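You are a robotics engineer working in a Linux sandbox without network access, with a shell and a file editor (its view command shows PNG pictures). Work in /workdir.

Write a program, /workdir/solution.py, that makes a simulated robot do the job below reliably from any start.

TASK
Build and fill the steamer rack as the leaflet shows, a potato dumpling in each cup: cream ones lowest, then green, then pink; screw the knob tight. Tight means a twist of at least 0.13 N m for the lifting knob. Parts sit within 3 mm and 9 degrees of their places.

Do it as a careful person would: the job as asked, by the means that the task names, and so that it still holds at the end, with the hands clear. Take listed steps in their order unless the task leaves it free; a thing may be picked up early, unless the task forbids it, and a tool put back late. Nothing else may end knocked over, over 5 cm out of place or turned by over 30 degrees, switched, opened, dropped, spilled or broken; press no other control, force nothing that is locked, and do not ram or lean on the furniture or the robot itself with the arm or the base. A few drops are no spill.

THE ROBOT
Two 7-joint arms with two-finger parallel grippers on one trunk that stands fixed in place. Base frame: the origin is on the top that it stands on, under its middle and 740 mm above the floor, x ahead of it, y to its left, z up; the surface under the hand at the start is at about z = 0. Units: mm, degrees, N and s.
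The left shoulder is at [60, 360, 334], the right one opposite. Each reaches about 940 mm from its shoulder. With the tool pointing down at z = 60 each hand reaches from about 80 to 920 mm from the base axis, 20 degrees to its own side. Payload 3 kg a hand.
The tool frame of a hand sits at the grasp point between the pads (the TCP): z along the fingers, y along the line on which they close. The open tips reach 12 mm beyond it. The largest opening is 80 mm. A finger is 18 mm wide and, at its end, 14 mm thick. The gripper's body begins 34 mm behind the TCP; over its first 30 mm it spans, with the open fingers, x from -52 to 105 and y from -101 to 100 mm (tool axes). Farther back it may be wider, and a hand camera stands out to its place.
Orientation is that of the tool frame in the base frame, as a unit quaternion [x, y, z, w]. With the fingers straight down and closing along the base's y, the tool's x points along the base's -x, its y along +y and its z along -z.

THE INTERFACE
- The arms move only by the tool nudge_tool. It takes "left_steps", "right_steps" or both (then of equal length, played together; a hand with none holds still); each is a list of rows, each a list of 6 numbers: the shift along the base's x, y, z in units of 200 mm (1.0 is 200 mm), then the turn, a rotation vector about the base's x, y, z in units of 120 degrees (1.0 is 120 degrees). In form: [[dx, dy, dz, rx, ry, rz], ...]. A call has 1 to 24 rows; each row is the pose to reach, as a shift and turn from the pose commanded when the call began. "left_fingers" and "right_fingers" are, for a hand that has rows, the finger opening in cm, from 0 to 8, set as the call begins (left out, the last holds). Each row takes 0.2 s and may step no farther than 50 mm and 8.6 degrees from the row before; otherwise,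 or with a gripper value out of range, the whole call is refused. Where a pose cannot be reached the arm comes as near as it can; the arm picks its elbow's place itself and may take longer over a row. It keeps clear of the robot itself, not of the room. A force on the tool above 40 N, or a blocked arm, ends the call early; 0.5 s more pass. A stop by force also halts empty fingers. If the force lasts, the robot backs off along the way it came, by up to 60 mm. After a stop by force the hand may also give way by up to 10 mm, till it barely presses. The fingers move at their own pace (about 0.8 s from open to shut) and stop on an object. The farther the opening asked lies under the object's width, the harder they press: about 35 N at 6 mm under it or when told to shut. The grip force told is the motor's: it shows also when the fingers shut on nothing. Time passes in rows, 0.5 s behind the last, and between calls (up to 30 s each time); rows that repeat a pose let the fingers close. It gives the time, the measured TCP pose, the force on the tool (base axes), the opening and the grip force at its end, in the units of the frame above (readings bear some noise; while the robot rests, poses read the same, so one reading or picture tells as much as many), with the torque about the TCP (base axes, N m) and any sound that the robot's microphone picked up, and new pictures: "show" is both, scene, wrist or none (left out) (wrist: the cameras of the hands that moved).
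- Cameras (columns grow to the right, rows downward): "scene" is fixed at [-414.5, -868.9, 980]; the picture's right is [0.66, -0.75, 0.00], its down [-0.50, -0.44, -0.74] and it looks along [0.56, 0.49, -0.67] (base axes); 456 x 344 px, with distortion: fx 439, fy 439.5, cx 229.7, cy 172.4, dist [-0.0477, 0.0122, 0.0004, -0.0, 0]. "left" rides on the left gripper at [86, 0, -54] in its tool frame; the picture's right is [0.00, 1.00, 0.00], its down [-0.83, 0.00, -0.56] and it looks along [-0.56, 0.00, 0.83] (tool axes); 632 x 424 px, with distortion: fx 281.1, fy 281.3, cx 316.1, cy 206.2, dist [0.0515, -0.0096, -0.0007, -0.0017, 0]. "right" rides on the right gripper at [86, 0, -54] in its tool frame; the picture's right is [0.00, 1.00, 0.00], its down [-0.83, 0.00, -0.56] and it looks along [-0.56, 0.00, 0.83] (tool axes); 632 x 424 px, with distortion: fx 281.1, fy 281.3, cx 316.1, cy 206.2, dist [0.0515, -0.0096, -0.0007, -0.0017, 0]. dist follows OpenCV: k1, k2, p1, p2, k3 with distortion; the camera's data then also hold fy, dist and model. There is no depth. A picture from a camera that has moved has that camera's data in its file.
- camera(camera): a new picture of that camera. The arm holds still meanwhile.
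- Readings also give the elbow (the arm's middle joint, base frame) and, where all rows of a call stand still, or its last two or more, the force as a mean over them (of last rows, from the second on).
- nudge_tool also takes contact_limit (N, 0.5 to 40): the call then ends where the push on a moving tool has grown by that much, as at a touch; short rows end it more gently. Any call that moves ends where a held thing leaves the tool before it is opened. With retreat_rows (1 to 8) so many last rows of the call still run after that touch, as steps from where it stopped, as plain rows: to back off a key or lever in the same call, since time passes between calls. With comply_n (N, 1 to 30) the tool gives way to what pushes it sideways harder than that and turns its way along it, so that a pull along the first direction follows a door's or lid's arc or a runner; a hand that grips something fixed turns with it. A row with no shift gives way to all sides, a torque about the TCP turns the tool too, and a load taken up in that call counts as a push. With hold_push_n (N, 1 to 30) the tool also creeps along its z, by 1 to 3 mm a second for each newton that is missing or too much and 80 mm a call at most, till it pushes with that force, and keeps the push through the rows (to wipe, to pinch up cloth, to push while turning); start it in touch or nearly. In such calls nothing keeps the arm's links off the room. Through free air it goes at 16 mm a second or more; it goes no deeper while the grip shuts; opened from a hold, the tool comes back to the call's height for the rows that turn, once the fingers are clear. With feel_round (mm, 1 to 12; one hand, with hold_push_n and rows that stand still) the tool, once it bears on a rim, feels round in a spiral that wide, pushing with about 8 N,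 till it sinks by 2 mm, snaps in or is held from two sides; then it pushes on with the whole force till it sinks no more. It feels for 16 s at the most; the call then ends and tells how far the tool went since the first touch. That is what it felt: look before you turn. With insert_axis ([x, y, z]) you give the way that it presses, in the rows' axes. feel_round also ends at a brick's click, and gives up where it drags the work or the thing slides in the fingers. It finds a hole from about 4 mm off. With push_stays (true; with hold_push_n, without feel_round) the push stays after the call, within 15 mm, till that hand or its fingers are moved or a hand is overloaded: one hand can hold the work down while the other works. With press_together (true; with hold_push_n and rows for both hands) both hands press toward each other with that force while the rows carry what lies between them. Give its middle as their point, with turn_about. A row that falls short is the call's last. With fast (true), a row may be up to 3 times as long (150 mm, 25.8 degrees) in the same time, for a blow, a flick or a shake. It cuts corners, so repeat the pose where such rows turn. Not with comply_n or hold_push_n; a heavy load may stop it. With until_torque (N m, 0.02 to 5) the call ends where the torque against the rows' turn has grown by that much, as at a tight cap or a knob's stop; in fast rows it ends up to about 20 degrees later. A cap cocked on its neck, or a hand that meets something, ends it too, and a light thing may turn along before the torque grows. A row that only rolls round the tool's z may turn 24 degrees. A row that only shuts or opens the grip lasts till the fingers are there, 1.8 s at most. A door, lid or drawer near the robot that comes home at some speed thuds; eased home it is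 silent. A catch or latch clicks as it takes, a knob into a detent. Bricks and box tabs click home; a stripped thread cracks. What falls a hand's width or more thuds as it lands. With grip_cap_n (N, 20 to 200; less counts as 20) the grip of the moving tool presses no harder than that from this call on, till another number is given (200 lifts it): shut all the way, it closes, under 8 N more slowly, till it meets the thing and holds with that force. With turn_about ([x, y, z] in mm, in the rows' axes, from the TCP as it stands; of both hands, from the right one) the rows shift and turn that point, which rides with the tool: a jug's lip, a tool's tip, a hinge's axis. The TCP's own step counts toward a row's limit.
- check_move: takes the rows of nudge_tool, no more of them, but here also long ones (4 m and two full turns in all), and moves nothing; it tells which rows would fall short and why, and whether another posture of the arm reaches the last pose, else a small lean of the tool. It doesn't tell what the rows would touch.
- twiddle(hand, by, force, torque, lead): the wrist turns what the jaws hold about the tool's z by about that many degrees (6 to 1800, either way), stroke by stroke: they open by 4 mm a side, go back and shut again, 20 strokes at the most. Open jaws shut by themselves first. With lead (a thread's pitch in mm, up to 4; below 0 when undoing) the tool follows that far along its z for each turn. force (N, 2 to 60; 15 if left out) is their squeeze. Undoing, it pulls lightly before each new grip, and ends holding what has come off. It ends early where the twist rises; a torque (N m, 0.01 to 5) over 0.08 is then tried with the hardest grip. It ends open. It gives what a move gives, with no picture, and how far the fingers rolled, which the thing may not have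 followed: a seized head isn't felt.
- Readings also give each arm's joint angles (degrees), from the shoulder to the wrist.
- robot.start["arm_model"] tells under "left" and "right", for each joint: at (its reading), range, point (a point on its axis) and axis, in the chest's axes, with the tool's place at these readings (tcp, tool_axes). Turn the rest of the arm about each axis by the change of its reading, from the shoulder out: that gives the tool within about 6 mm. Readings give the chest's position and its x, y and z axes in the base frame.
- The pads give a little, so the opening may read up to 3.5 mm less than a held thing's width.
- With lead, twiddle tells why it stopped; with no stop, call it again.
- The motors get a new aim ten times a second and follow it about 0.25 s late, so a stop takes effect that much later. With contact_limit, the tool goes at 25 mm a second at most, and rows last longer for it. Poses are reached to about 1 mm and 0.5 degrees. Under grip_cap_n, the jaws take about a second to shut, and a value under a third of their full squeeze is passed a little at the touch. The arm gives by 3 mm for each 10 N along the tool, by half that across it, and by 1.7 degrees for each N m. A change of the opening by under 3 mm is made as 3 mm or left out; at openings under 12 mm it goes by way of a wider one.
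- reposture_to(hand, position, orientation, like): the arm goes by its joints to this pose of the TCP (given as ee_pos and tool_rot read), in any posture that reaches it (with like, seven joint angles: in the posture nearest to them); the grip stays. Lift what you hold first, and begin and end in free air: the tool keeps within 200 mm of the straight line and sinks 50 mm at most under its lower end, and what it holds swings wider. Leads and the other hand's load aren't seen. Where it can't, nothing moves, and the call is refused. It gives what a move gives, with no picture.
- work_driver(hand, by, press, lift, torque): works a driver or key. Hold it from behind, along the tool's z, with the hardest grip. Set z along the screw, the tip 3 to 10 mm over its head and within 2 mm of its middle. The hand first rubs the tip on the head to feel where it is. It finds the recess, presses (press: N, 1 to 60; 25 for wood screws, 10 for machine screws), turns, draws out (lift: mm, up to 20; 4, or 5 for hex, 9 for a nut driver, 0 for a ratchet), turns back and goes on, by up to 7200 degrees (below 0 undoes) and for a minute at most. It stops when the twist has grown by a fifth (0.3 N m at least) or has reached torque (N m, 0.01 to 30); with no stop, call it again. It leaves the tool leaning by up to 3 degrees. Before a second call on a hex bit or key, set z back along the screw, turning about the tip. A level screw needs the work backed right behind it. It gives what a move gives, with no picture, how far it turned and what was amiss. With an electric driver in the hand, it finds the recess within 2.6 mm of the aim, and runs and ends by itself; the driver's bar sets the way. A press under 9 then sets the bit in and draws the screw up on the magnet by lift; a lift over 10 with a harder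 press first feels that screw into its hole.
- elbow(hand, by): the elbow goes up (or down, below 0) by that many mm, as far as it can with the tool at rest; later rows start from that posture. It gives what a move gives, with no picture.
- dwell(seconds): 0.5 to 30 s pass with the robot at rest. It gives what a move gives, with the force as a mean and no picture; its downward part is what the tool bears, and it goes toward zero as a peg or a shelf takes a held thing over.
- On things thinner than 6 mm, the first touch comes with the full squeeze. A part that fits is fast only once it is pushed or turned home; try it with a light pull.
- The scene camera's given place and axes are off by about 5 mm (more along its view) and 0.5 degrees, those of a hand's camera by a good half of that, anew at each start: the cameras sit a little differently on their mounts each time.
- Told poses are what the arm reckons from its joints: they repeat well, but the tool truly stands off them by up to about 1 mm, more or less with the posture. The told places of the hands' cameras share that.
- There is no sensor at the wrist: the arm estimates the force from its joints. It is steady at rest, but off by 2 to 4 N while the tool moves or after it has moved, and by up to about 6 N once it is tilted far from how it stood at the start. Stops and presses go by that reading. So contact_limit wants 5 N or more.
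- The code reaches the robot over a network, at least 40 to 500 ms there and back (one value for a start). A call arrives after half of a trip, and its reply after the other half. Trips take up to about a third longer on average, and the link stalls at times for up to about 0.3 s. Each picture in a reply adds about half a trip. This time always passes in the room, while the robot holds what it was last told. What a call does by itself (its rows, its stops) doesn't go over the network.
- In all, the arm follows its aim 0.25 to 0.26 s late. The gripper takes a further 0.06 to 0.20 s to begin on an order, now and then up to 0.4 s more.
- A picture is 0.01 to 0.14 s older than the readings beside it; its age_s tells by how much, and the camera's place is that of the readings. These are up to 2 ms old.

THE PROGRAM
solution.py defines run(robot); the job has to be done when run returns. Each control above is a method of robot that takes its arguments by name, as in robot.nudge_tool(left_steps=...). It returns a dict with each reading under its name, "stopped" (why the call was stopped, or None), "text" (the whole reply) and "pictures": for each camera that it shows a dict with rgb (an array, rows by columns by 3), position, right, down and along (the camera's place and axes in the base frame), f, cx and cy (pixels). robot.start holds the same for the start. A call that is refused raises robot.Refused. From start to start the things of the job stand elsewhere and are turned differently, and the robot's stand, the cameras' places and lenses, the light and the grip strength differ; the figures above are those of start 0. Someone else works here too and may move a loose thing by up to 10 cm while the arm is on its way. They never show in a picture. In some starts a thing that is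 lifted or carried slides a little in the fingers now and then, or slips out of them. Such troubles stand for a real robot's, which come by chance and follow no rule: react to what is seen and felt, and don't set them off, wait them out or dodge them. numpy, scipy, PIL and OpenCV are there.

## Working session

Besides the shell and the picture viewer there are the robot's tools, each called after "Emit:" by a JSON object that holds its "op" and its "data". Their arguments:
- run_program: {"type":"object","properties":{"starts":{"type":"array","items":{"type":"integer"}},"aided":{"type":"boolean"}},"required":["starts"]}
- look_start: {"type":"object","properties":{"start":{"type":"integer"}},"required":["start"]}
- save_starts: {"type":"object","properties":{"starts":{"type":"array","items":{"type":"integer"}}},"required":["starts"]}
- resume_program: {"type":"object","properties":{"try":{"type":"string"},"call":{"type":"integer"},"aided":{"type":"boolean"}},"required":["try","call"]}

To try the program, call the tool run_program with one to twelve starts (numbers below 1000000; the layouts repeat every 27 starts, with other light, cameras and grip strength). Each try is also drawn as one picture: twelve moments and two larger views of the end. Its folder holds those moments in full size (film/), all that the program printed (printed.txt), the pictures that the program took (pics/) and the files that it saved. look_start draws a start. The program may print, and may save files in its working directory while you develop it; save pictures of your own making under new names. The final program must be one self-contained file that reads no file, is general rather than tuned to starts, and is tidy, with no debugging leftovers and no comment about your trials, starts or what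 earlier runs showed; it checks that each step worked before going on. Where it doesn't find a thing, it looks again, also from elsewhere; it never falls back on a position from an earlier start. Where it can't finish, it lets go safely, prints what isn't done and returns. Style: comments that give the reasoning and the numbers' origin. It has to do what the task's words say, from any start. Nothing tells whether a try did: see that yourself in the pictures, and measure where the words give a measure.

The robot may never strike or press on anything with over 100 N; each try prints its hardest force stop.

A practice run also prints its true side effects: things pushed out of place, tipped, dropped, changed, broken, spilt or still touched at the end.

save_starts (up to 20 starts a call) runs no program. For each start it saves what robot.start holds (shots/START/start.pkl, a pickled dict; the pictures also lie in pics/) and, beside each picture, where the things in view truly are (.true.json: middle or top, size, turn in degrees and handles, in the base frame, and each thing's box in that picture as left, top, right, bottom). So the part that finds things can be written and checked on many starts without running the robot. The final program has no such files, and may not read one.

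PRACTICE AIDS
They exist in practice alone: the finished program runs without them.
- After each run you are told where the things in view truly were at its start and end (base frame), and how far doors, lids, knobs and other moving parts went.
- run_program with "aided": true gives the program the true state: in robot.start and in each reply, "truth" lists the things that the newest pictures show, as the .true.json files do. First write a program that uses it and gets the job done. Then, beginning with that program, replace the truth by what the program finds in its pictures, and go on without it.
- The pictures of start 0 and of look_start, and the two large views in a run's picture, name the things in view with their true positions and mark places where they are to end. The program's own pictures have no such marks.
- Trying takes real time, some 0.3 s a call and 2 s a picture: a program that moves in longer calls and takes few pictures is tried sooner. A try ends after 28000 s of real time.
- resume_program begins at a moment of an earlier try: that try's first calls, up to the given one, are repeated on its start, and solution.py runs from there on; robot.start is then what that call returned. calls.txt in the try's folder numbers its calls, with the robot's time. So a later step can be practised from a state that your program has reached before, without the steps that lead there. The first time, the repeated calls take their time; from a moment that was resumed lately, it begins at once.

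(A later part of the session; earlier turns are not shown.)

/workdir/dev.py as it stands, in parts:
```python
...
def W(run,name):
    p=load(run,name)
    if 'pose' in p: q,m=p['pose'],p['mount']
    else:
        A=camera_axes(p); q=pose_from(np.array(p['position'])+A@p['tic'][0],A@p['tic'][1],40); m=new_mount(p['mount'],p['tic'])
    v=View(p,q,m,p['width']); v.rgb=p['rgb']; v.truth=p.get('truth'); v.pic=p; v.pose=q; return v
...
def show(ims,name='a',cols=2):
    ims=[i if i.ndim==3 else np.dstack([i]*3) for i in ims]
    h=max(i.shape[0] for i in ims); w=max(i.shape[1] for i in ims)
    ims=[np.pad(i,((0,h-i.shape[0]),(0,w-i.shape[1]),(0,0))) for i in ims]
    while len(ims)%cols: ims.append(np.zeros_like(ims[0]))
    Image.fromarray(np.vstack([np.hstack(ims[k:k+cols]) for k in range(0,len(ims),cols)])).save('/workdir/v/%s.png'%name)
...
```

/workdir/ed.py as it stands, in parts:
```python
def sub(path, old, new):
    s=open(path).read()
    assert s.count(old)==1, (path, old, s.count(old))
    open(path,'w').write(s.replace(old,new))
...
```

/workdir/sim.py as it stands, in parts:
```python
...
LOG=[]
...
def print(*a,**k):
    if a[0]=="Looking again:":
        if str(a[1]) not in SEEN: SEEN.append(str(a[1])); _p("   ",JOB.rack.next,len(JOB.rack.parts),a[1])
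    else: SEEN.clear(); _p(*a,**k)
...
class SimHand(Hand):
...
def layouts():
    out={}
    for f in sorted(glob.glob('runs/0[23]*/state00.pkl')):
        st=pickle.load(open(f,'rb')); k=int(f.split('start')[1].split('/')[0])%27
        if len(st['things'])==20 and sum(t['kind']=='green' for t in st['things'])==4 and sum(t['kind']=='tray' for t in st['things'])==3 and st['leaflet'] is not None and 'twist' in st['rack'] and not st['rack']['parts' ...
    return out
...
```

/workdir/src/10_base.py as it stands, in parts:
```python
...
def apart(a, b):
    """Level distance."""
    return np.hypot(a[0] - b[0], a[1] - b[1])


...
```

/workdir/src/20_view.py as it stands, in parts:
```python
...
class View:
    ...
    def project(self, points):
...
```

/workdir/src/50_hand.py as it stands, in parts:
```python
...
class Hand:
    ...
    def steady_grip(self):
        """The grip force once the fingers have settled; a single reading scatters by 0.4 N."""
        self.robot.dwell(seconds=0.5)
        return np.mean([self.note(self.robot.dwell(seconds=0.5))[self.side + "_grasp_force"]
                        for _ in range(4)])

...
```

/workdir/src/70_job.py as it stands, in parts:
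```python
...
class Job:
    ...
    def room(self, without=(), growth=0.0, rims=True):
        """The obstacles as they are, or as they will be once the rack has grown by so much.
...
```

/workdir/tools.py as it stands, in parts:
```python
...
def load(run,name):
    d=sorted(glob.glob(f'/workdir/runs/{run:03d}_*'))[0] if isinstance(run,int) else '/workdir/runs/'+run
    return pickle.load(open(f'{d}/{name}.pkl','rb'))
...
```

```bash
cd /workdir && sed -n 420,820p src/70_job.py
```

```text
            at, axes = (fit.origin, fit.axes) if fit else (None, None)
        elif thing.kind in COLOURS:
            rise = DUMPLING_H / 2 * axes[:, 2]
            middle = fit_dumpling(view, view.tints(self.table), at + rise, thing.kind)
            at = middle - rise if middle is not None and apart(middle - rise, at) < 6 else None
        elif thing.kind == "knob":
            # Before a dark ground its neck does not show; the opening tells that it is held.
            neck = fit_neck(view, at)
            at = neck if neck is not None else at if self.still_holds() else None
        elif thing.kind == "lid":
            top = LID_TOP * axes[:, 2]
            hole, yaw, clearness = fit_square([view], at + top, [(HOLE_HALF, (at + top)[2])], 2.4)
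            say('   square', clearness)
            at = hole - top if clearness > 1.4 else None
            axes = spin(wrap(yaw - bearing(axes[:, 0]), 90)) @ axes
        else:
            top = TUBE_H * axes[:, 2]
            end, clearness = fit_rings(view, at + top, (TUBE_BORE, TUBE_R), 5)
            say('   rings', clearness)
            at = end - top if clearness > 1.5 else None
        if at is None:
            raise Trouble(f"the {name_of(thing.kind)} is not in the fingers as it was")
        say('   in hand', at - expected[0], np.degrees(Rotation.from_matrix(axes @ expected[1].T).as_rotvec()))
        self.hold = Hold(thing, view.tcp, view.tool_axes, at, axes)

    # ------------------------------------------------------------ parts on the post

    def lowest_on_post(self, poses):
        """Of these poses with a part on its seat, the best one, raised as far as it takes
        for the camera to stay above the post; the part slides down the rest by itself."""
        room = self.room()
        for rest in range(0, 60, 3):
            best, margin = best_of(lifted(poses, rest), room, HAND_BODY,
                                   POST_TOP + 8 - self.rack.seat - rest)
            if margin > 2:
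                return best, rest
        raise Trouble("the hand has no room at the post")

    def thread(self, kind):
        """Sets the held part on the post and lowers it."""
        hand, rack = self.hand, self.rack
        yaws = np.arange(0, 360, 10.0) if kind == "tube" else rack.yaw + np.arange(4) * 90
        lowest, rest = self.lowest_on_post(self.hold.poses(at_height(rack.post, rack.seat), yaws))
        part_yaw = bearing((axes_of(lowest) @ self.hold.axes)[:, 0])
        say('   lowest', lowest, rest)

        def over(z):
            return self.hold.carry(at_height(rack.post, z), part_yaw, lowest[3])

        def underside():
            return hand.point(self.hold.at)[2]

        self.travel(over(POST_TOP + 8), POST_TOP + 8 - rack.seat - rest)
        self.check_hold(hand.look())
        hand.go(over(POST_TOP + 3), stride=5)
        hand.centre(self.hold.at, at_height(rack.post, POST_TOP + 3), 0.8)
        if hand.feel_down(POST_TOP - POST_SHOULDER):
            raise Trouble(f"the {kind} met the stud")
        for _ in range(4):
            view = hand.look()
            self.check_hold(view)
            studs = find_studs(view, rack.post, 2.5)
            say('   stud', [s - rack.post for s in studs], hand.point(self.hold.at) - rack.post)
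            if studs:
                rack.post = at_height(min(studs, key=lambda stud: apart(stud, rack.post)), 0)
            elif not self.troubles:
                raise Trouble("the stud does not show in the hole")
            hand.centre(self.hold.at, at_height(rack.post, POST_SHOULDER + 3), 0.35)
            # Small circles on the way down let the chamfer guide the part in.
            row = np.arange(1, 24)
            size = 1.4 * np.clip(np.minimum(row, 22 - row) / 2, 0, 1)
            self.threaded = True
            stopped = hand.shift(size[:, None] * heading(60.0 * row)
                                 - np.outer(np.minimum(row / 22, 1) * 9, UP), contact_limit=12)
            self.check_hold(hand.look())
            say('   wiggled', stopped, hand.point(self.hold.at) - rack.post, hand.force)
            if underside() < POST_SHOULDER - 3:
                break
            self.threaded = False
            hand.go(over(POST_SHOULDER + 3), stride=2)
        else:
            raise Trouble(f"the {kind} catches on the post's shoulder")
        # The post keeps the part level, so from here on the hand only goes down.
        hand.shift(np.outer([1, 1, 1], at_height(rack.post - hand.point(self.hold.at), 0)))
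        stopped = hand.follow([lifted(hand.pose, rack.seat + rest + 0.5 - underside())],
                              stride=5, contact_limit=10)
        say('   lowered', stopped, hand.point(self.hold.at) - rack.post, hand.force)

    def is_seated(self, kind):
        """Whether a part of this kind lies on the rack's seat."""
        hand, rack = self.hand, self.rack
        seat = at_height(rack.post, rack.seat)
        if kind == "tray":
            self.travel(self.eye_at(at_height(seat + 20 * heading(rack.yaw), 330), -30))
            fit = fit_tray(hand.look(), seat, spin(rack.yaw))
            if fit:
                say('   seated', fit.origin - seat, wrap(fit.yaw - rack.yaw, 90), fit.tilt)
            if not fit or np.linalg.norm(fit.origin - seat) > 2.5 or fit.tilt > 4:
                return False
            rack.twist, rack.filled = wrap(fit.yaw - rack.yaw, 90), set()
            return True
        if kind == "knob":
            return self.look_at_knob() is not None
        looks = [hand.aimed_at(seat, 290 - rack.seat / 2, way, 0)
                 for way in rack.yaw + np.arange(-180, 271, 90)]
        look, _ = best_of(np.array(looks), self.room(), hand_points(hand.opening), 0, 20)
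        self.travel(look)
        view = hand.look()
        if kind == "tube":
            return tube_shows(view, seat + TUBE_H * UP, look[3])
        rim, clearness = fit_rings(view, seat + PLATE * UP, (LID_R,), 3)
        say('   lid', rim - seat, clearness)
        return clearness > 1.4 and np.linalg.norm(rim - seat - PLATE * UP) < 4

    def add_part(self, kind):
        if kind == "tray":
            self.make_room()
        if kind != "tube":
            self.find_post()
        self.take_part(kind)
        self.thread(kind)
        self.let_go()
        if not self.is_seated(kind):
            raise Trouble(f"the {kind} is not on its seat")
        self.rack.parts.append(kind)

    # ------------------------------------------------------------ dumplings

    def plan_dumpling(self, colour):
        """The next cup, its dumpling, and the poses to take it and to set it down.

        A dumpling stays upright if both poses have the same pitch. The cups on the robot's
        side and the dumplings near its shoulder allow few pitches, so all are matched up."""
        rack, dumplings = self.rack, self.loose(colour)
        # One that lies astray on the tray is in the way, and so goes first.
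        dumplings = [d for d in dumplings if d.on_tray][:1] or dumplings
        room = self.room(dumplings if len(dumplings) == 1 else (), rims=False)
        grips = {(dumpling, pitch): self.plan_grip(dumpling, pitch)
                 for dumpling in dumplings for pitch in DUMPLING_PITCHES}
        cups, plans = sorted(set(range(4)) - rack.filled), {}
        cups = [cup for cup in cups if apart(rack.cups()[cup], dumplings[0].at) < 10] or cups
        for cup in cups:
            places = {pitch: best_of(self.at_cup(rack.cups()[cup], dumpling_in_hand(pitch), YAWS, pitch),
                                     room, hand_points(DUMPLING_OPEN), OVER_POST - rack.floor - 20)
                      for pitch in DUMPLING_PITCHES}
            for dumpling in dumplings:
                options = [(min(here, there, 7) + (here + there) / 20 - abs(lean - pitch) / 4
                            - abs(pitch + 25) / 60 - abs(place[3] - grip[3]) / 300, grip, place)
                           for lean, (place, there) in places.items()
                           for (other, pitch), (grip, here) in grips.items()
                           if other is dumpling and min(here, there) > 1 and abs(lean - pitch) < 30]
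                plans[cup, dumpling] = max(options, key=lambda o: o[0], default=(-50, None, None))
        count = min(len(cups), len(dumplings))
        matches = [list(zip(order, chosen)) for order in permutations(cups, count)
                   for chosen in combinations(dumplings, count)]
        match = max(matches, key=lambda pairs: sum(-np.exp(-plans[pair][0] / 3) for pair in pairs))
        # The easiest goes first: that makes room round the others.
        cup, dumpling = max(match, key=lambda pair: plans[pair][0])
        if plans[cup, dumpling][1] is None:
            raise Trouble("no dumpling can be brought to an empty cup")
        say('   margins', np.array([plans[p][0] for p in match]))
        return cup, dumpling, *plans[cup, dumpling][1:]

    def plan_grip(self, dumpling, pitch):
        poses = poses_for(dumpling.at + DUMPLING_H / 2 * UP, dumpling_in_hand(pitch), YAWS, pitch)
        if dumpling.on_tray:
            poses = self.at_cup(dumpling.at, dumpling_in_hand(pitch), YAWS, pitch)
        room = self.room([dumpling], rims=not dumpling.on_tray)
        return best_of(poses, room, hand_points(DUMPLING_OPEN), 50)

    def find_cup(self, view, cup):
        """The cup's middle as seen from here; a turn of the hand shifts it by a mm or two."""
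        rack = self.rack
        for centre in cup_centres(find_dots(view, at_height(rack.post, rack.floor), np.eye(3))):
            if apart(centre, rack.cups()[cup]) < 5:
                say('   dots', centre - rack.cups()[cup])
                return at_height(centre, rack.floor)
        say('   NO DOTS')
        if apart(self.find_rack(view), rack.post) > 5:
            raise Trouble("the rack has been moved")
        return rack.cups()[cup]

    def at_cup(self, middle, held, yaws, pitch):
        """Poses with this point of the tool's frame over a cup's middle and the fingertips
        just above its rim; a dumpling falls the last 3 mm."""
        poses = poses_for(middle, held, yaws, pitch)
        poses[:, 2] = self.rack.floor + CUP_TOP + finger_depth(pitch) + 1.2
        return poses

    def count_cups(self, view):
        """Notes the cups that are empty again, and the dumplings on the top tray that are
        not known to sit well."""
        rack, tints = self.rack, view.tints(self.table)
        floors = dict(enumerate(rack.cups() + DOT_Z * UP))
        taken = {cup for cup, at in floors.items()
                 if colour_shows(view, tints, at + DUMPLING_H / 2 * UP, rack.colour)}
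        rack.filled &= taken
        astray = [floors[cup] for cup in taken - rack.filled]
        astray += [at for colour, at in find_dumplings(view, self.table, rack.floor + DOT_Z)
                   if colour == rack.colour and apart(at, rack.post) < TRAY_R
                   and all(apart(at, floors[cup]) > 25 for cup in taken)]
        say('   cups', taken, rack.filled, astray)
        self.things = [t for t in self.things if not t.on_tray] + [Thing(rack.colour, at) for at in astray]

    def set_in_cup(self, cup, place):
        """Brings the held dumpling to its cup; returns where it came to rest and how far off."""
        hand, rack, colour = self.hand, self.rack, self.hold.thing.kind
        self.travel(lifted(place, OVER_POST - place[2]), OVER_POST - place[2])
        view = hand.look()
        self.check_hold(view)
        middle = self.find_cup(view, cup)
        hand.go(lifted(place, 30), stride=20)
        hand.raise_elbow()
        # With cup and dumpling in one close picture, the camera's errors cancel.
        view = hand.look()
        self.check_hold(view)
        middle = fit_cup(view, middle, rack.yaw + rack.twist)
        place = self.at_cup(middle, self.hold.middle, [place[3]], place[4])[0]
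        hand.go(lifted(place, 11), stride=7)
        hand.centre(TCP, place[:3] + 7 * UP, 0.5)
        hand.shift(np.outer([0.3, 0.6, 0.9, 1, 1, 1], (place[2] - hand.pose[2]) * UP))
        self.let_go()
        hand.go(lifted(hand.pose, 40), stride=15)
        view = hand.look()
        at = fit_dumpling(view, view.tints(self.table), middle + (DOT_Z + DUMPLING_H / 2) * UP, colour)
        say('   placed', None if at is None else spin(place[3]).T @ (at - middle))
        if at is None:
            raise Trouble("the dumpling is not in its cup")
        return at - DUMPLING_H / 2 * UP, apart(at, middle)

    def add_dumpling(self, colour):
        rack = self.rack
        cup, dumpling, grip, place = self.plan_dumpling(colour)
        say('   plan', cup, dumpling.at, grip, place)
        grip = self.hover(dumpling, lambda: self.plan_grip(dumpling, grip[4]))
        miss = apart(dumpling.at, rack.cups()[cup])
        if miss < WELL_PLACED:
            self.things.remove(dumpling)
        else:
            self.take(dumpling, grip)
            dumpling.at, miss = self.set_in_cup(cup, place)
        if miss > WELL_PLACED + 0.3 * self.retakes:
            # It stays a loose thing, and so is taken up and set down once more.
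            self.retakes += 1
            return self.things.append(dumpling)
        self.retakes = 0
        rack.filled.add(cup)
        if len(rack.filled) == 4:
            self.count_cups(self.look_down_on_rack())
            if len(rack.filled) < 4:
                raise Trouble("a cup is empty again")

    # ------------------------------------------------------------ the knob

    def look_at_knob(self):
        """The knob's gap, seen from 30 degrees above the level so that its head hides nothing."""
        self.travel(self.eye_at(at_height(self.rack.post, POST_SHOULDER), 26, 170))
        return knob_gap(self.hand.look(), self.rack.post)

    def add_knob(self):
        """Sets the knob on the stud, which enters it by 7 mm before the thread begins."""
        hand, rack = self.hand, self.rack
        self.take_part("knob")
        above = at_height(rack.post, POST_TOP + 8)
        self.travel(best_of(self.hold.poses(above, np.arange(0, 360, 10.0)), self.room(),
                            HAND_BODY, 20)[0], 16)
        hand.centre(self.hold.at, above - 5 * UP, 0.4)
        if not hand.feel_down(14):
            raise Trouble("the knob did not meet the stud")
        say('   knob', hand.point(self.hold.at) - rack.post)
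        if hand.point(self.hold.at)[2] > POST_TOP - 5:
            hand.nudge([hand.pose] * 3, hold_push_n=6, feel_round=4)
            say('   felt', hand.point(self.hold.at) - rack.post)
        if hand.point(self.hold.at)[2] > POST_TOP - 5:
            raise Trouble("the knob does not go over the stud")
        self.let_go()
        rack.parts.append("knob")

    def tighten(self):
        """Screws the knob down, with the hand's axis on the post's so as not to drag the rack."""
        hand, rack = self.hand, self.rack
        gap = self.look_at_knob()
        if gap is None:
            rack.parts.remove("knob")
            raise Trouble("the knob is not on the stud")
        yaw = bearing(rack.post - SHOULDER) + 30
        self.open_to(GRIPS["knob"][0])
        self.travel(pose(at_height(rack.post, POST_TOP + KNOB_H + 20), yaw, 0), 40)
        for twist in TWISTS:
            middle, _ = fit_rings(hand.look(), at_height(rack.post, LID_RIM), (LID_R,), 12)
            say('   lid', middle - rack.post, _)
            if apart(middle, rack.post) > 5:
                raise Trouble("the rack has been moved")
            rack.post = at_height(middle, 0)
            grip = at_height(middle, KNOB_SEAT + max(gap, 0) + 20)
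            hand.go(pose(grip, yaw, 0), stride=12, contact_limit=10)
            hand.centre(TCP, grip, 0.4)
            reply = hand.note(self.robot.twiddle(hand=hand.side, by=1000, force=20, torque=twist,
                                                 lead=THREAD_PITCH))
            say('   twiddled', hand.pose - np.r_[rack.post, 0, 0, 0], reply["stopped"], reply["fingers rolled"], reply["strokes"])
            gap -= reply["fingers rolled"] / 360 * THREAD_PITCH
            stop = reply["stopped"] or ""
            if stop:
                break
        if "twist" in stop and gap < 1.5:
            reply = hand.note(self.robot.twiddle(hand=hand.side, by=20, force=20, torque=LAST_TWIST))
            say('   last', reply["stopped"], reply["fingers rolled"], reply["strokes"])
        gap = self.look_at_knob()
        if "twist" not in stop or gap is None or gap > 1.5:
            raise Trouble("the knob has not come tight on its seat")
        rack.tight = True

    # ------------------------------------------------------------ the whole

    def prepare(self):
        # The left hand starts over the work; it is not needed and waits out of the way.
        self.left.go(pose([380, 480, 500], 0, 0))
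        views = self.survey()
        self.calibrate()
        for view in views:
            view.remount(self.hand.mount)
        self.take_stock(views)
        self.find_post()

    def step(self):
        rack, kind = self.rack, self.rack.next
        self.hand.unwind(self.room())
        if kind == "knob":
            self.add_knob()
        elif kind == "twist":
            self.tighten()
        # Once begun, the rack is moved only if it stands far off or the work does not get on.
        elif kind != "lid" and not rack.stands_well(1.5 if rack.parts and self.troubles < 2 else 1):
            self.stand_rack()
        elif kind in COLOURS:
            self.add_dumpling(kind)
        else:
            self.add_part(kind)

    def free_hand(self):
        """Puts what the hand still holds back where it came from; a part that is round
        the post would jam if pulled, and is left to slide down."""
        if self.hold and not self.threaded and self.still_holds():
            self.put_down(self.taken_at)
        self.let_go()

    def recover(self):
        """Frees the hand and looks at everything anew."""
        rack = self.rack
        self.shunned += [] if self.goal is None else [self.goal]
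        self.rack_in_doubt = True
        self.free_hand()
        view = self.look_down_on_rack()
        self.rack_in_doubt = False
        self.survey()
        if "knob" not in rack.parts:
            self.find_post()
        if rack.parts and "lid" not in rack.parts:
            self.count_cups(view)
        # A part that left the fingers over the post may have found its seat all the same.
        if rack.next in STACK and self.is_seated(rack.next):
            rack.parts.append(rack.next)

    def work(self):
        """Does step after step, 22 if all goes well; gives up after nine troubles in a row."""
        ready = False
        for _ in range(80):
            if self.rack.next is None or self.troubles >= 9:
                return
            try:
                if not ready:
                    self.prepare()
                    ready = True
                elif self.troubles:
                    self.recover()
                self.goal = None
                mark(self)
                if self.rack.next:
                    self.step()
                self.troubles = 0
            except (Trouble, self.robot.Refused) as trouble:
                print("Looking again:", trouble)
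                mark(self)
                self.troubles += 1

    def withdraw(self):
        try:
            self.free_hand()
            if self.rack.post is not None:
                self.travel(self.eye_at(at_height(self.rack.post, 420), -20))
        except (Trouble, self.robot.Refused):
            self.hand.follow([lifted(self.hand.pose, 100)], opening=80)


def run(robot):
    job = Job(robot)
    job.work()
    job.withdraw()
    if job.rack.next:
        print("Not done: the leaflet's steps from the", name_of(job.rack.next), "on.")
```

```bash
cd /workdir && cat sim.py && cat dbg.py && cat dev.py ed.py lg.sh && ls runs | tail -30
```

```text
import sys,time
exec(open('dev.py').read())
import builtins
LOG=[]
def say(*a): LOG.append(a)
def mark(j): pass
_p=print; SEEN=[]
def print(*a,**k):
    if a[0]=="Looking again:":
        if str(a[1]) not in SEEN: SEEN.append(str(a[1])); _p("   ",JOB.rack.next,len(JOB.rack.parts),a[1])
    else: SEEN.clear(); _p(*a,**k)
class Dummy:
    def tints(s,t): return None
class Rob:
    class Refused(Exception): pass
    def twiddle(s,**k): return {"stopped":"twist","fingers rolled":2000,"strokes":1}
class SimHand(Hand):
    def __init__(s,job,tic):
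        s.job=job; s.mount,s.between_pads=np.zeros(6),np.zeros(3); s.tool_in_camera=tic; s.pose=pose([400,-550,300],0,0); s.opening=80; s.grip=0; s.force=0; s.side='right'; s.worst=[]; s.rows=0
    def note(s,r): return r
    def nudge(s,poses,opening=None,**o):
        poses=np.array(poses); sp=posture(poses)[0]; s.rows+=len(poses)+5
        if sp.min()<0.3: return "sim: out of reach %.1f %s"%(sp.min(),poses[sp.argmin()].round())
        s.worst.append(sp.min()); s.pose=poses[-1]
        if opening is not None: s.opening=opening if opening else {34:24.4,52:35}.get(s.job.wide,10 if s.pose[2]>150 else 23)
        if s.job.hold and s.job.hold.thing.kind=='knob' and 'contact_limit' in o and 170<s.pose[2]<230: return "force"
    def reaches(s,w): return posture(steps_along([s.pose,*w],20))[0].min()>0.4
    def raise_elbow(s): pass
    def unwind(s,r): pass
    def look(s): return Dummy()
def fit_post(v,g,s): return at_height(g,0),JOB.rack.yaw
def fit_cup(v,m,y): return m
def fit_dumpling(v,t,g,c): return g
def find_studs(v,g,r): return [g]
def fit_tray(v,o,a,l=0): return TrayFit(o,a)
def tube_shows(*a): return True
def fit_rings(v,c,r,p): return c,2
def knob_gap(v,p): return 0.5
class SimJob(Job):
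    def __init__(s,st):
        s.robot=Rob(); s.hand=SimHand(s,st['tic']); s.table,s.leaflet,s.board=st['table'],st['leaflet'],st['board']
        s.things=[Thing(**t) for t in st['things']]; s.rack=Rack(); s.rack.__dict__.update(st['rack'])
        s.hold,s.taken_at,s.threaded,s.wide,s.goal,s.shunned,s.troubles,s.rack_in_doubt=None,None,False,80,None,[],0,False
    def prepare(s): s.survey(); s.find_post()
    def take_stock(s,v): pass
    def find_rack(s,v): return s.rack.post
    def measure(s,v,t): pass
    def check_hold(s,v): pass
    def find_cup(s,v,c): return s.rack.cups()[c]
    def count_cups(s,v): pass
    def still_holds(s): return True
    def recover(s):
        s.rec=True; Job.recover(s); s.rec=False
    def is_seated(s,k): return not getattr(s,'rec',False) and Job.is_seated(s,k)
def layouts():
    out={}
    for f in sorted(glob.glob('runs/0[23]*/state00.pkl')):
        st=pickle.load(open(f,'rb')); k=int(f.split('start')[1].split('/')[0])%27
        if len(st['things'])==20 and sum(t['kind']=='green' for t in st['things'])==4 and sum(t['kind']=='tray' for t in st['things'])==3 and st['leaflet'] is not None and 'twist' in st['rack'] and not st['rack']['parts']: out[k]=st
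    return out
def shake(job,rng):
    """someone moves the foot or one thing by up to 10 cm"""
    for _ in range(200):
        d=rng.uniform(30,100)*heading(rng.uniform(0,360)); k=rng.integers(len(job.things)+6)
        if k>=len(job.things):
            p=job.rack.post+d; r=Room([c for t in job.things for c in t.columns()]+job.board,job.leaflet)
            if r.gap(p[None],100)[0]>FOOT_R+3: job.rack.move_to(p,rng.uniform(0,90)); return 'foot',d
        else:
            t=job.things[k]; p=t.at+d; r=job.room(t)
            if t.kind in COLOURS and min(apart(p,c) for c in job.board)>30: continue
            if r.gap((p+UP)[None],100)[0]>SHAPES[t.kind][0][0]+2 or t.kind in COLOURS and all(apart(p,o.at)>42 for o in job.things if o is not t): t.at=p; t.yaw+=rng.uniform(0,90); return t.kind,d
if __name__=='__main__':
    L=layouts(); keys=sorted(L); part,parts,seeds=int(sys.argv[1]),int(sys.argv[2]),[int(a) for a in sys.argv[3:]]
    for seed in seeds:
        for k in keys[part::parts]:
            JOB=SimJob(pickle.loads(pickle.dumps(L[k]))); rng=np.random.default_rng(seed*100+k); LOG.clear(); t=time.time()
            moved=[shake(JOB,rng) for _ in range(2 if seed else 0)]
            JOB.work(); JOB.withdraw()
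            m=[a[1].min() for a in LOG if a[0]=='   margins']; g=[a[-1] for a in LOG if a[0]=='   grip']
            print('layout',k,'seed',seed,[(a[0],a[1][:2].round()) for a in moved if a],'next',JOB.rack.next,'min plan %.1f grip %.1f spare %.1f'%(min(m,default=0),min(g,default=0),min(JOB.hand.worst)),'aside',sum(a[0]=='   aside' for a in LOG),'stand',sum(a[0]=='   stand' for a in LOG),'rows',JOB.hand.rows,'cpu',int(time.time()-t),flush=True)

# ---- development only
import pickle
_print=print
def log(*a): _print(*a, file=open("log.txt","a"))
def print(*a): log(*a); _print(*[str(np.round(x,1) if isinstance(x,(float,np.ndarray)) else x)[:90] for x in a])
np.set_printoptions(suppress=True, precision=2, linewidth=200)
_look = Hand.look
_count = [0]
def look(self, name=None):
    r = self.robot.camera(camera=self.side); p = dict(r["pictures"][self.side])
    p.update(width=self.opening, truth=r.get("truth"), mount=self.mount, pose=self.pose, call=self.robot.n)
    _count[0] += 1
    name = name or "%03d" % _count[0]
    pickle.dump(p, open(name + ".pkl", "wb"))
    v = View(p, self.pose, self.mount, self.opening); v.truth = r.get("truth"); v.name = name
    return v
Hand.look = look
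def sh(H, tag): print(tag, H.pose, "F", H.force, "w", H.opening, H.grip)
def truth(v, k): return [t for t in v.truth if k in t["name"]]
def tr(v, *ks):
    for k in ks:
        for t in truth(v, k): print("     T", t["name"], t["centre"], t["yaw"], t["tilt"])
def prime(robot):
    s = dict(robot.dwell(seconds=0.5)); p = robot.camera(camera="right")["pictures"]["right"]
    s["pictures"] = dict(right=p, left=p); robot.start = s
class Counted:
    def __init__(s, robot): s._r = robot; s.n = 0; s.t = 0; s.start = robot.start; s.Refused = robot.Refused
    def __getattr__(s, k):
        f = getattr(s._r, k)
        def g(**a):
            s.n += 1; r = f(**a)
            if isinstance(r, dict) and k != "check_move":
                x = {q: v for q, v in r.items() if not q.startswith(("left", "right", "chest", "stopped in", "stops so", "hardest")) and q not in ("t", "taken", "text", "pictures", "truth", "fingers rolled", "strokes") and v is not None}
                if x and not (list(x) == ["stopped"] and "contact_limit" in a and "force" in x["stopped"]): log("  !", s.n, k, r.get("t"), str(x)[:260])
                if "t" in r: s.t = r["t"]
                if "right_elbow" in r:
                    s.last = r
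                    open("arm.txt", "a").write(" ".join("%.3f" % v for v in [s.n, s.t, *r["right_ee_pos"], *r["right_tool_rot"], *r["right_joint angles"], *r["right_elbow"], r["right_width"], r["right_grasp_force"], *r["right_wrist_force"]]) + "\n")
            elif k == "check_move" and "fall short" in r["text"]: open("refused.txt", "a").write("%d %s\n" % (s.n, r["text"][:700].replace("\n", " ")))
            return r
        return g
def keep(job, k, n):
    import copy
    st = dict(table=job.table, leaflet=job.leaflet, board=job.board, things=[t.__dict__ for t in job.things], rack=job.rack.__dict__, mount=job.hand.mount, yaw=job.hand.pose[3])
    pickle.dump(st, open("state%02d.pkl" % k, "wb"))
def restore(robot, st):
    prime(robot); job = Job(robot)
    job.table, job.leaflet, job.board = st["table"], st["leaflet"], st["board"]
    job.shunned=[]; job.things = [Thing(**t) for t in st["things"]]; job.rack.__dict__.update(st["rack"])
    job.hand.mount = st["mount"]; job.hand.pose[3] = st["yaw"] + wrap(job.hand.pose[3] - st["yaw"])
    return job
def say(*a): log(*[np.round(x,2) if isinstance(x,(float,np.floating)) else {k:round(float(v),1) for k,v in x.items()} if isinstance(x,dict) else x for x in a])
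import time
_k=[0]
def mark(job):
    keep(job,_k[0],0); log('#',_k[0],job.rack.next,'call',job.robot.n,'pic',_count[0],'t',job.robot.t,'cpu',int(time.process_time())); _k[0]+=1
_run=run
def run(robot): _run(Counted(robot))
import glob, pickle, os, sys
from tools import load, save, plane
exec(''.join(open(f).read() for f in sorted(glob.glob('/workdir/src/[0-9]*.py'))))
np.set_printoptions(suppress=True,precision=2,linewidth=170)
def camera_axes(p): return Rotation.from_matrix(np.column_stack([p["right"], p["down"], p["along"]])).as_matrix()
def new_mount(m,tic):
    return np.r_[tic[1].T@(m[:3]-tic[0]),Rotation.from_matrix(tic[1].T@turned(m[3:])).as_rotvec(degrees=True)]
R7=['007_start%d'%s for s in (29,34,39,44,49)]
def u8(a,lo,hi): return (np.clip((np.nan_to_num(a)-lo)/(hi-lo),0,1)*255).astype(np.uint8)
def W(run,name):
    p=load(run,name)
    if 'pose' in p: q,m=p['pose'],p['mount']
    else:
        A=camera_axes(p); q=pose_from(np.array(p['position'])+A@p['tic'][0],A@p['tic'][1],40); m=new_mount(p['mount'],p['tic'])
    v=View(p,q,m,p['width']); v.rgb=p['rgb']; v.truth=p.get('truth'); v.pic=p; v.pose=q; return v
from PIL import Image
def show(ims,name='a',cols=2):
    ims=[i if i.ndim==3 else np.dstack([i]*3) for i in ims]
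    h=max(i.shape[0] for i in ims); w=max(i.shape[1] for i in ims)
    ims=[np.pad(i,((0,h-i.shape[0]),(0,w-i.shape[1]),(0,0))) for i in ims]
    while len(ims)%cols: ims.append(np.zeros_like(ims[0]))
    Image.fromarray(np.vstack([np.hstack(ims[k:k+cols]) for k in range(0,len(ims),cols)])).save('/workdir/v/%s.png'%name)
def crop(v,p,half=60,z=3):
    c=v.project(p); M=np.array([[z,0,-z*(c[0]-half)],[0,z,-z*(c[1]-half)]],float)
    return cv2.warpAffine(v.rgb,M,(2*half*z,2*half*z),flags=cv2.INTER_CUBIC)
say=print
def offline(run,k,pic,yaw=None):
    """A Job without a robot, at state k, with the hand where it took this picture."""
    st=pickle.load(open('/workdir/runs/%s/state%02d.pkl'%(run,k),'rb')); job=Job.__new__(Job)
    job.table,job.leaflet,job.board=st['table'],st['leaflet'],st['board']; job.shunned=[]; job.rack_in_doubt=False; job.hold=None
    job.things=[Thing(**t) for t in st['things']]; job.rack=Rack(); job.rack.__dict__.update(st['rack'])
    h=job.hand=Hand.__new__(Hand); h.mount=new_mount(st['mount'],st['tic']) if 'tic' in st else st['mount']; v=W(run,pic)
    h.pose=pose_from(v.tcp,v.tool_axes,st['yaw'] if yaw is None else yaw); h.opening=v.pic['width']
    return job
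def sub(path, old, new):
    s=open(path).read()
    assert s.count(old)==1, (path, old, s.count(old))
    open(path,'w').write(s.replace(old,new))
def between(path, a, b, new):
    s=open(path).read()
    assert s.count(a)==1, (a, s.count(a))
    i=s.index(a); j=s.index(b,i+1) if b else len(s)
    open(path,'w').write(s[:i]+new+s[j:])
B,V,F,R,H,P,J=['/workdir/src/'+n+'.py' for n in ('10_base','20_view','30_find','40_room','50_hand','60_parts','70_job')]
#!/bin/bash
# lg.sh RUN [width]: condensed log
f=runs/$1/log.txt; [ -f $f ] || f=runs/$1/printed.txt
grep -v "{'taken'\|{\"right joints\|{\"left joints" $f | sed "s/; the commanded pose.*//; s/  */ /g" | cut -c1-${2:-150}
037_start90
038_start53
038_start58
038_start59
038_start60
038_start88
038_start90
039_start53
039_start60
040_start60
041_start53
041_start54
041_start58
041_start59
041_start60
041_start64
041_start80
041_start88
042_start101
042_start102
042_start103
042_start104
042_start105
042_start106
042_start93
042_start94
042_start96
042_start97
042_start98
042_start99
```

```bash
cd /workdir && python - <<'EOF'
from ed import *
S='/workdir/sim.py'
sub(S,"""    def __init__(s,job,tic):
        s.job=job; s.mount,s.between_pads=np.zeros(6),np.zeros(3); s.tool_in_camera=tic; s.pose""","""    def steady_grip(s): return 2.0
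    def __init__(s,job):
        s.job=job; s.mount=np.array([86.2,0,-54.2,-26.9,-26.8,87.2]); s.pose""")
sub(S,"SimHand(s,st['tic'])","SimHand(s); s.retakes=0")
sub(S,"job.room(t)","job.room([t])")
sub(S,"runs/0[23]*/state00.pkl","runs/0[234]*/state00.pkl")
sub(S,"; g=[a[-1] for a in LOG if a[0]=='   grip']","")
sub(S,"'min plan %.1f grip %.1f spare %.1f'%(min(m,default=0),min(g,default=0),min(JOB.hand.worst))","'min plan %.1f spare %.1f'%(min(m,default=0),min(JOB.hand.worst))")
EOF
python - <<'EOF'
import sys
sys.argv=['x']
exec(open('/workdir/sim.py').read().split("if __name__")[0])
print(sorted(layouts()))
EOF
(timeout 560 python sim.py 0 2 0 > s0.txt 2>&1 & timeout 560 python sim.py 1 2 0 > s1.txt 2>&1; wait); cat s0.txt s1.txt | cut -c1-170
```

```text
[0, 1, 2, 3, 6, 7, 8, 9, 10, 11, 12, 13, 15, 16, 17, 18, 21, 22, 23, 24, 25, 26]
layout 0 seed 0 [] next None min plan 6.4 spare 5.3 aside 1 stand 1 rows 4466 cpu 42
layout 2 seed 0 [] next None min plan 6.2 spare 5.3 aside 1 stand 1 rows 4441 cpu 41
layout 6 seed 0 [] next None min plan 6.4 spare 1.4 aside 1 stand 1 rows 4502 cpu 52
layout 8 seed 0 [] next None min plan 6.5 spare 1.4 aside 1 stand 1 rows 4500 cpu 54
layout 10 seed 0 [] next None min plan 6.4 spare 5.8 aside 0 stand 1 rows 4265 cpu 55
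layout 12 seed 0 [] next None min plan 5.8 spare 5.8 aside 1 stand 1 rows 4432 cpu 50
layout 15 seed 0 [] next None min plan 6.8 spare 5.9 aside 1 stand 1 rows 4474 cpu 48
layout 17 seed 0 [] next None min plan 5.1 spare 4.1 aside 1 stand 1 rows 4502 cpu 50
layout 21 seed 0 [] next None min plan 6.2 spare 5.8 aside 1 stand 1 rows 4536 cpu 48
layout 23 seed 0 [] next None min plan 6.5 spare 5.9 aside 1 stand 1 rows 4427 cpu 47
layout 25 seed 0 [] next None min plan 6.4 spare 5.8 aside 1 stand 1 rows 4507 cpu 42
layout 1 seed 0 [] next None min plan 5.7 spare 5.5 aside 2 stand 1 rows 4670 cpu 42
layout 3 seed 0 [] next None min plan 6.3 spare 5.8 aside 3 stand 1 rows 4820 cpu 44
layout 7 seed 0 [] next None min plan 7.3 spare 1.1 aside 2 stand 1 rows 4596 cpu 54
layout 9 seed 0 [] next None min plan 6.8 spare 5.9 aside 1 stand 1 rows 4431 cpu 51
layout 11 seed 0 [] next None min plan 7.3 spare 3.9 aside 2 stand 1 rows 4639 cpu 51
layout 13 seed 0 [] next None min plan 7.3 spare 5.6 aside 1 stand 1 rows 4404 cpu 50
layout 16 seed 0 [] next None min plan 6.7 spare 5.7 aside 1 stand 1 rows 4452 cpu 54
layout 18 seed 0 [] next None min plan 6.3 spare 5.7 aside 0 stand 1 rows 4342 cpu 54
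layout 22 seed 0 [] next None min plan 7.0 spare 5.9 aside 2 stand 1 rows 4635 cpu 52
layout 24 seed 0 [] next None min plan 7.4 spare 5.2 aside 2 stand 1 rows 4703 cpu 47
layout 26 seed 0 [] next None min plan 5.8 spare 5.7 aside 4 stand 1 rows 4859 cpu 47
```

```bash
cd /workdir && cat > t45.py <<'EOF'
exec(open('dev.py').read())
from collections import Counter
for f in sorted(glob.glob('runs/0[34]*/state00.pkl')):
    st=pickle.load(open(f,'rb')); k=int(f.split('start')[1].split('/')[0])
    c=Counter(t['kind'] for t in st['things']); want=dict(tray=3,tube=3,lid=1,knob=1,cream=4,green=4,pink=4)
    d={a:c[a]-b for a,b in want.items() if c[a]!=b}
    if d or st['leaflet'] is None:
        near=[(a['kind'],b['kind'],round(apart(a['at'],b['at']),1),a['at'][2],b['at'][2]) for a,b in combinations(st['things'],2) if apart(a['at'],b['at'])<36 and a['kind']==b['kind']]
        print(f.split('/')[1],k%27,d,st['leaflet'] is None,near)
EOF
python t45.py | head -30
```

```text
032_start58 4 {'knob': -1} False []
032_start59 5 {'cream': 2} False [('cream', 'cream', np.float64(31.0), np.float64(10.0), np.float64(10.0)), ('cream', 'cream', np.float64(26.1), np.float64(10.0), np.float64(10.0))]
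032_start68 14 {'tray': -1, 'tube': 1} False []
032_start73 19 {'cream': 1} False [('cream', 'cream', np.float64(35.7), np.float64(10.0), np.float64(10.0))]
042_start101 20 {'cream': 1} False [('cream', 'cream', np.float64(27.5), np.float64(10.0), np.float64(10.0))]
```

```bash
cd /workdir && ls runs/042_start101 | head -8; ls runs/032_start68 | head -5; cat > t46.py <<'EOF'
exec(open('dev.py').read())
ims=[]
for run in ['042_start101','032_start59','032_start73','032_start68','032_start58']:
    st=pickle.load(open('runs/%s/state00.pkl'%run,'rb'))
    for n in ('001','002','003'):
        v=W(run,n); im=v.rgb.copy()
        for t in st['things']:
            u=v.project(t['at']+[0,0,14]).astype(int)
            col={'cream':(255,255,0),'green':(0,255,0),'pink':(255,0,255),'tray':(255,0,0),'tube':(0,255,255),'lid':(255,128,0),'knob':(255,255,255)}[t['kind']]
            cv2.drawMarker(im,tuple(map(int,u)),col,cv2.MARKER_CROSS,8,1)
        ims.append(im)
show(ims[:9],'a',3); show(ims[9:],'b',3)
EOF
python t46.py
```

```text
001.pkl
002.pkl
003.pkl
004.pkl
005.pkl
006.pkl
007.pkl
008.pkl
001.pkl
002.pkl
003.pkl
004.pkl
005.pkl
```

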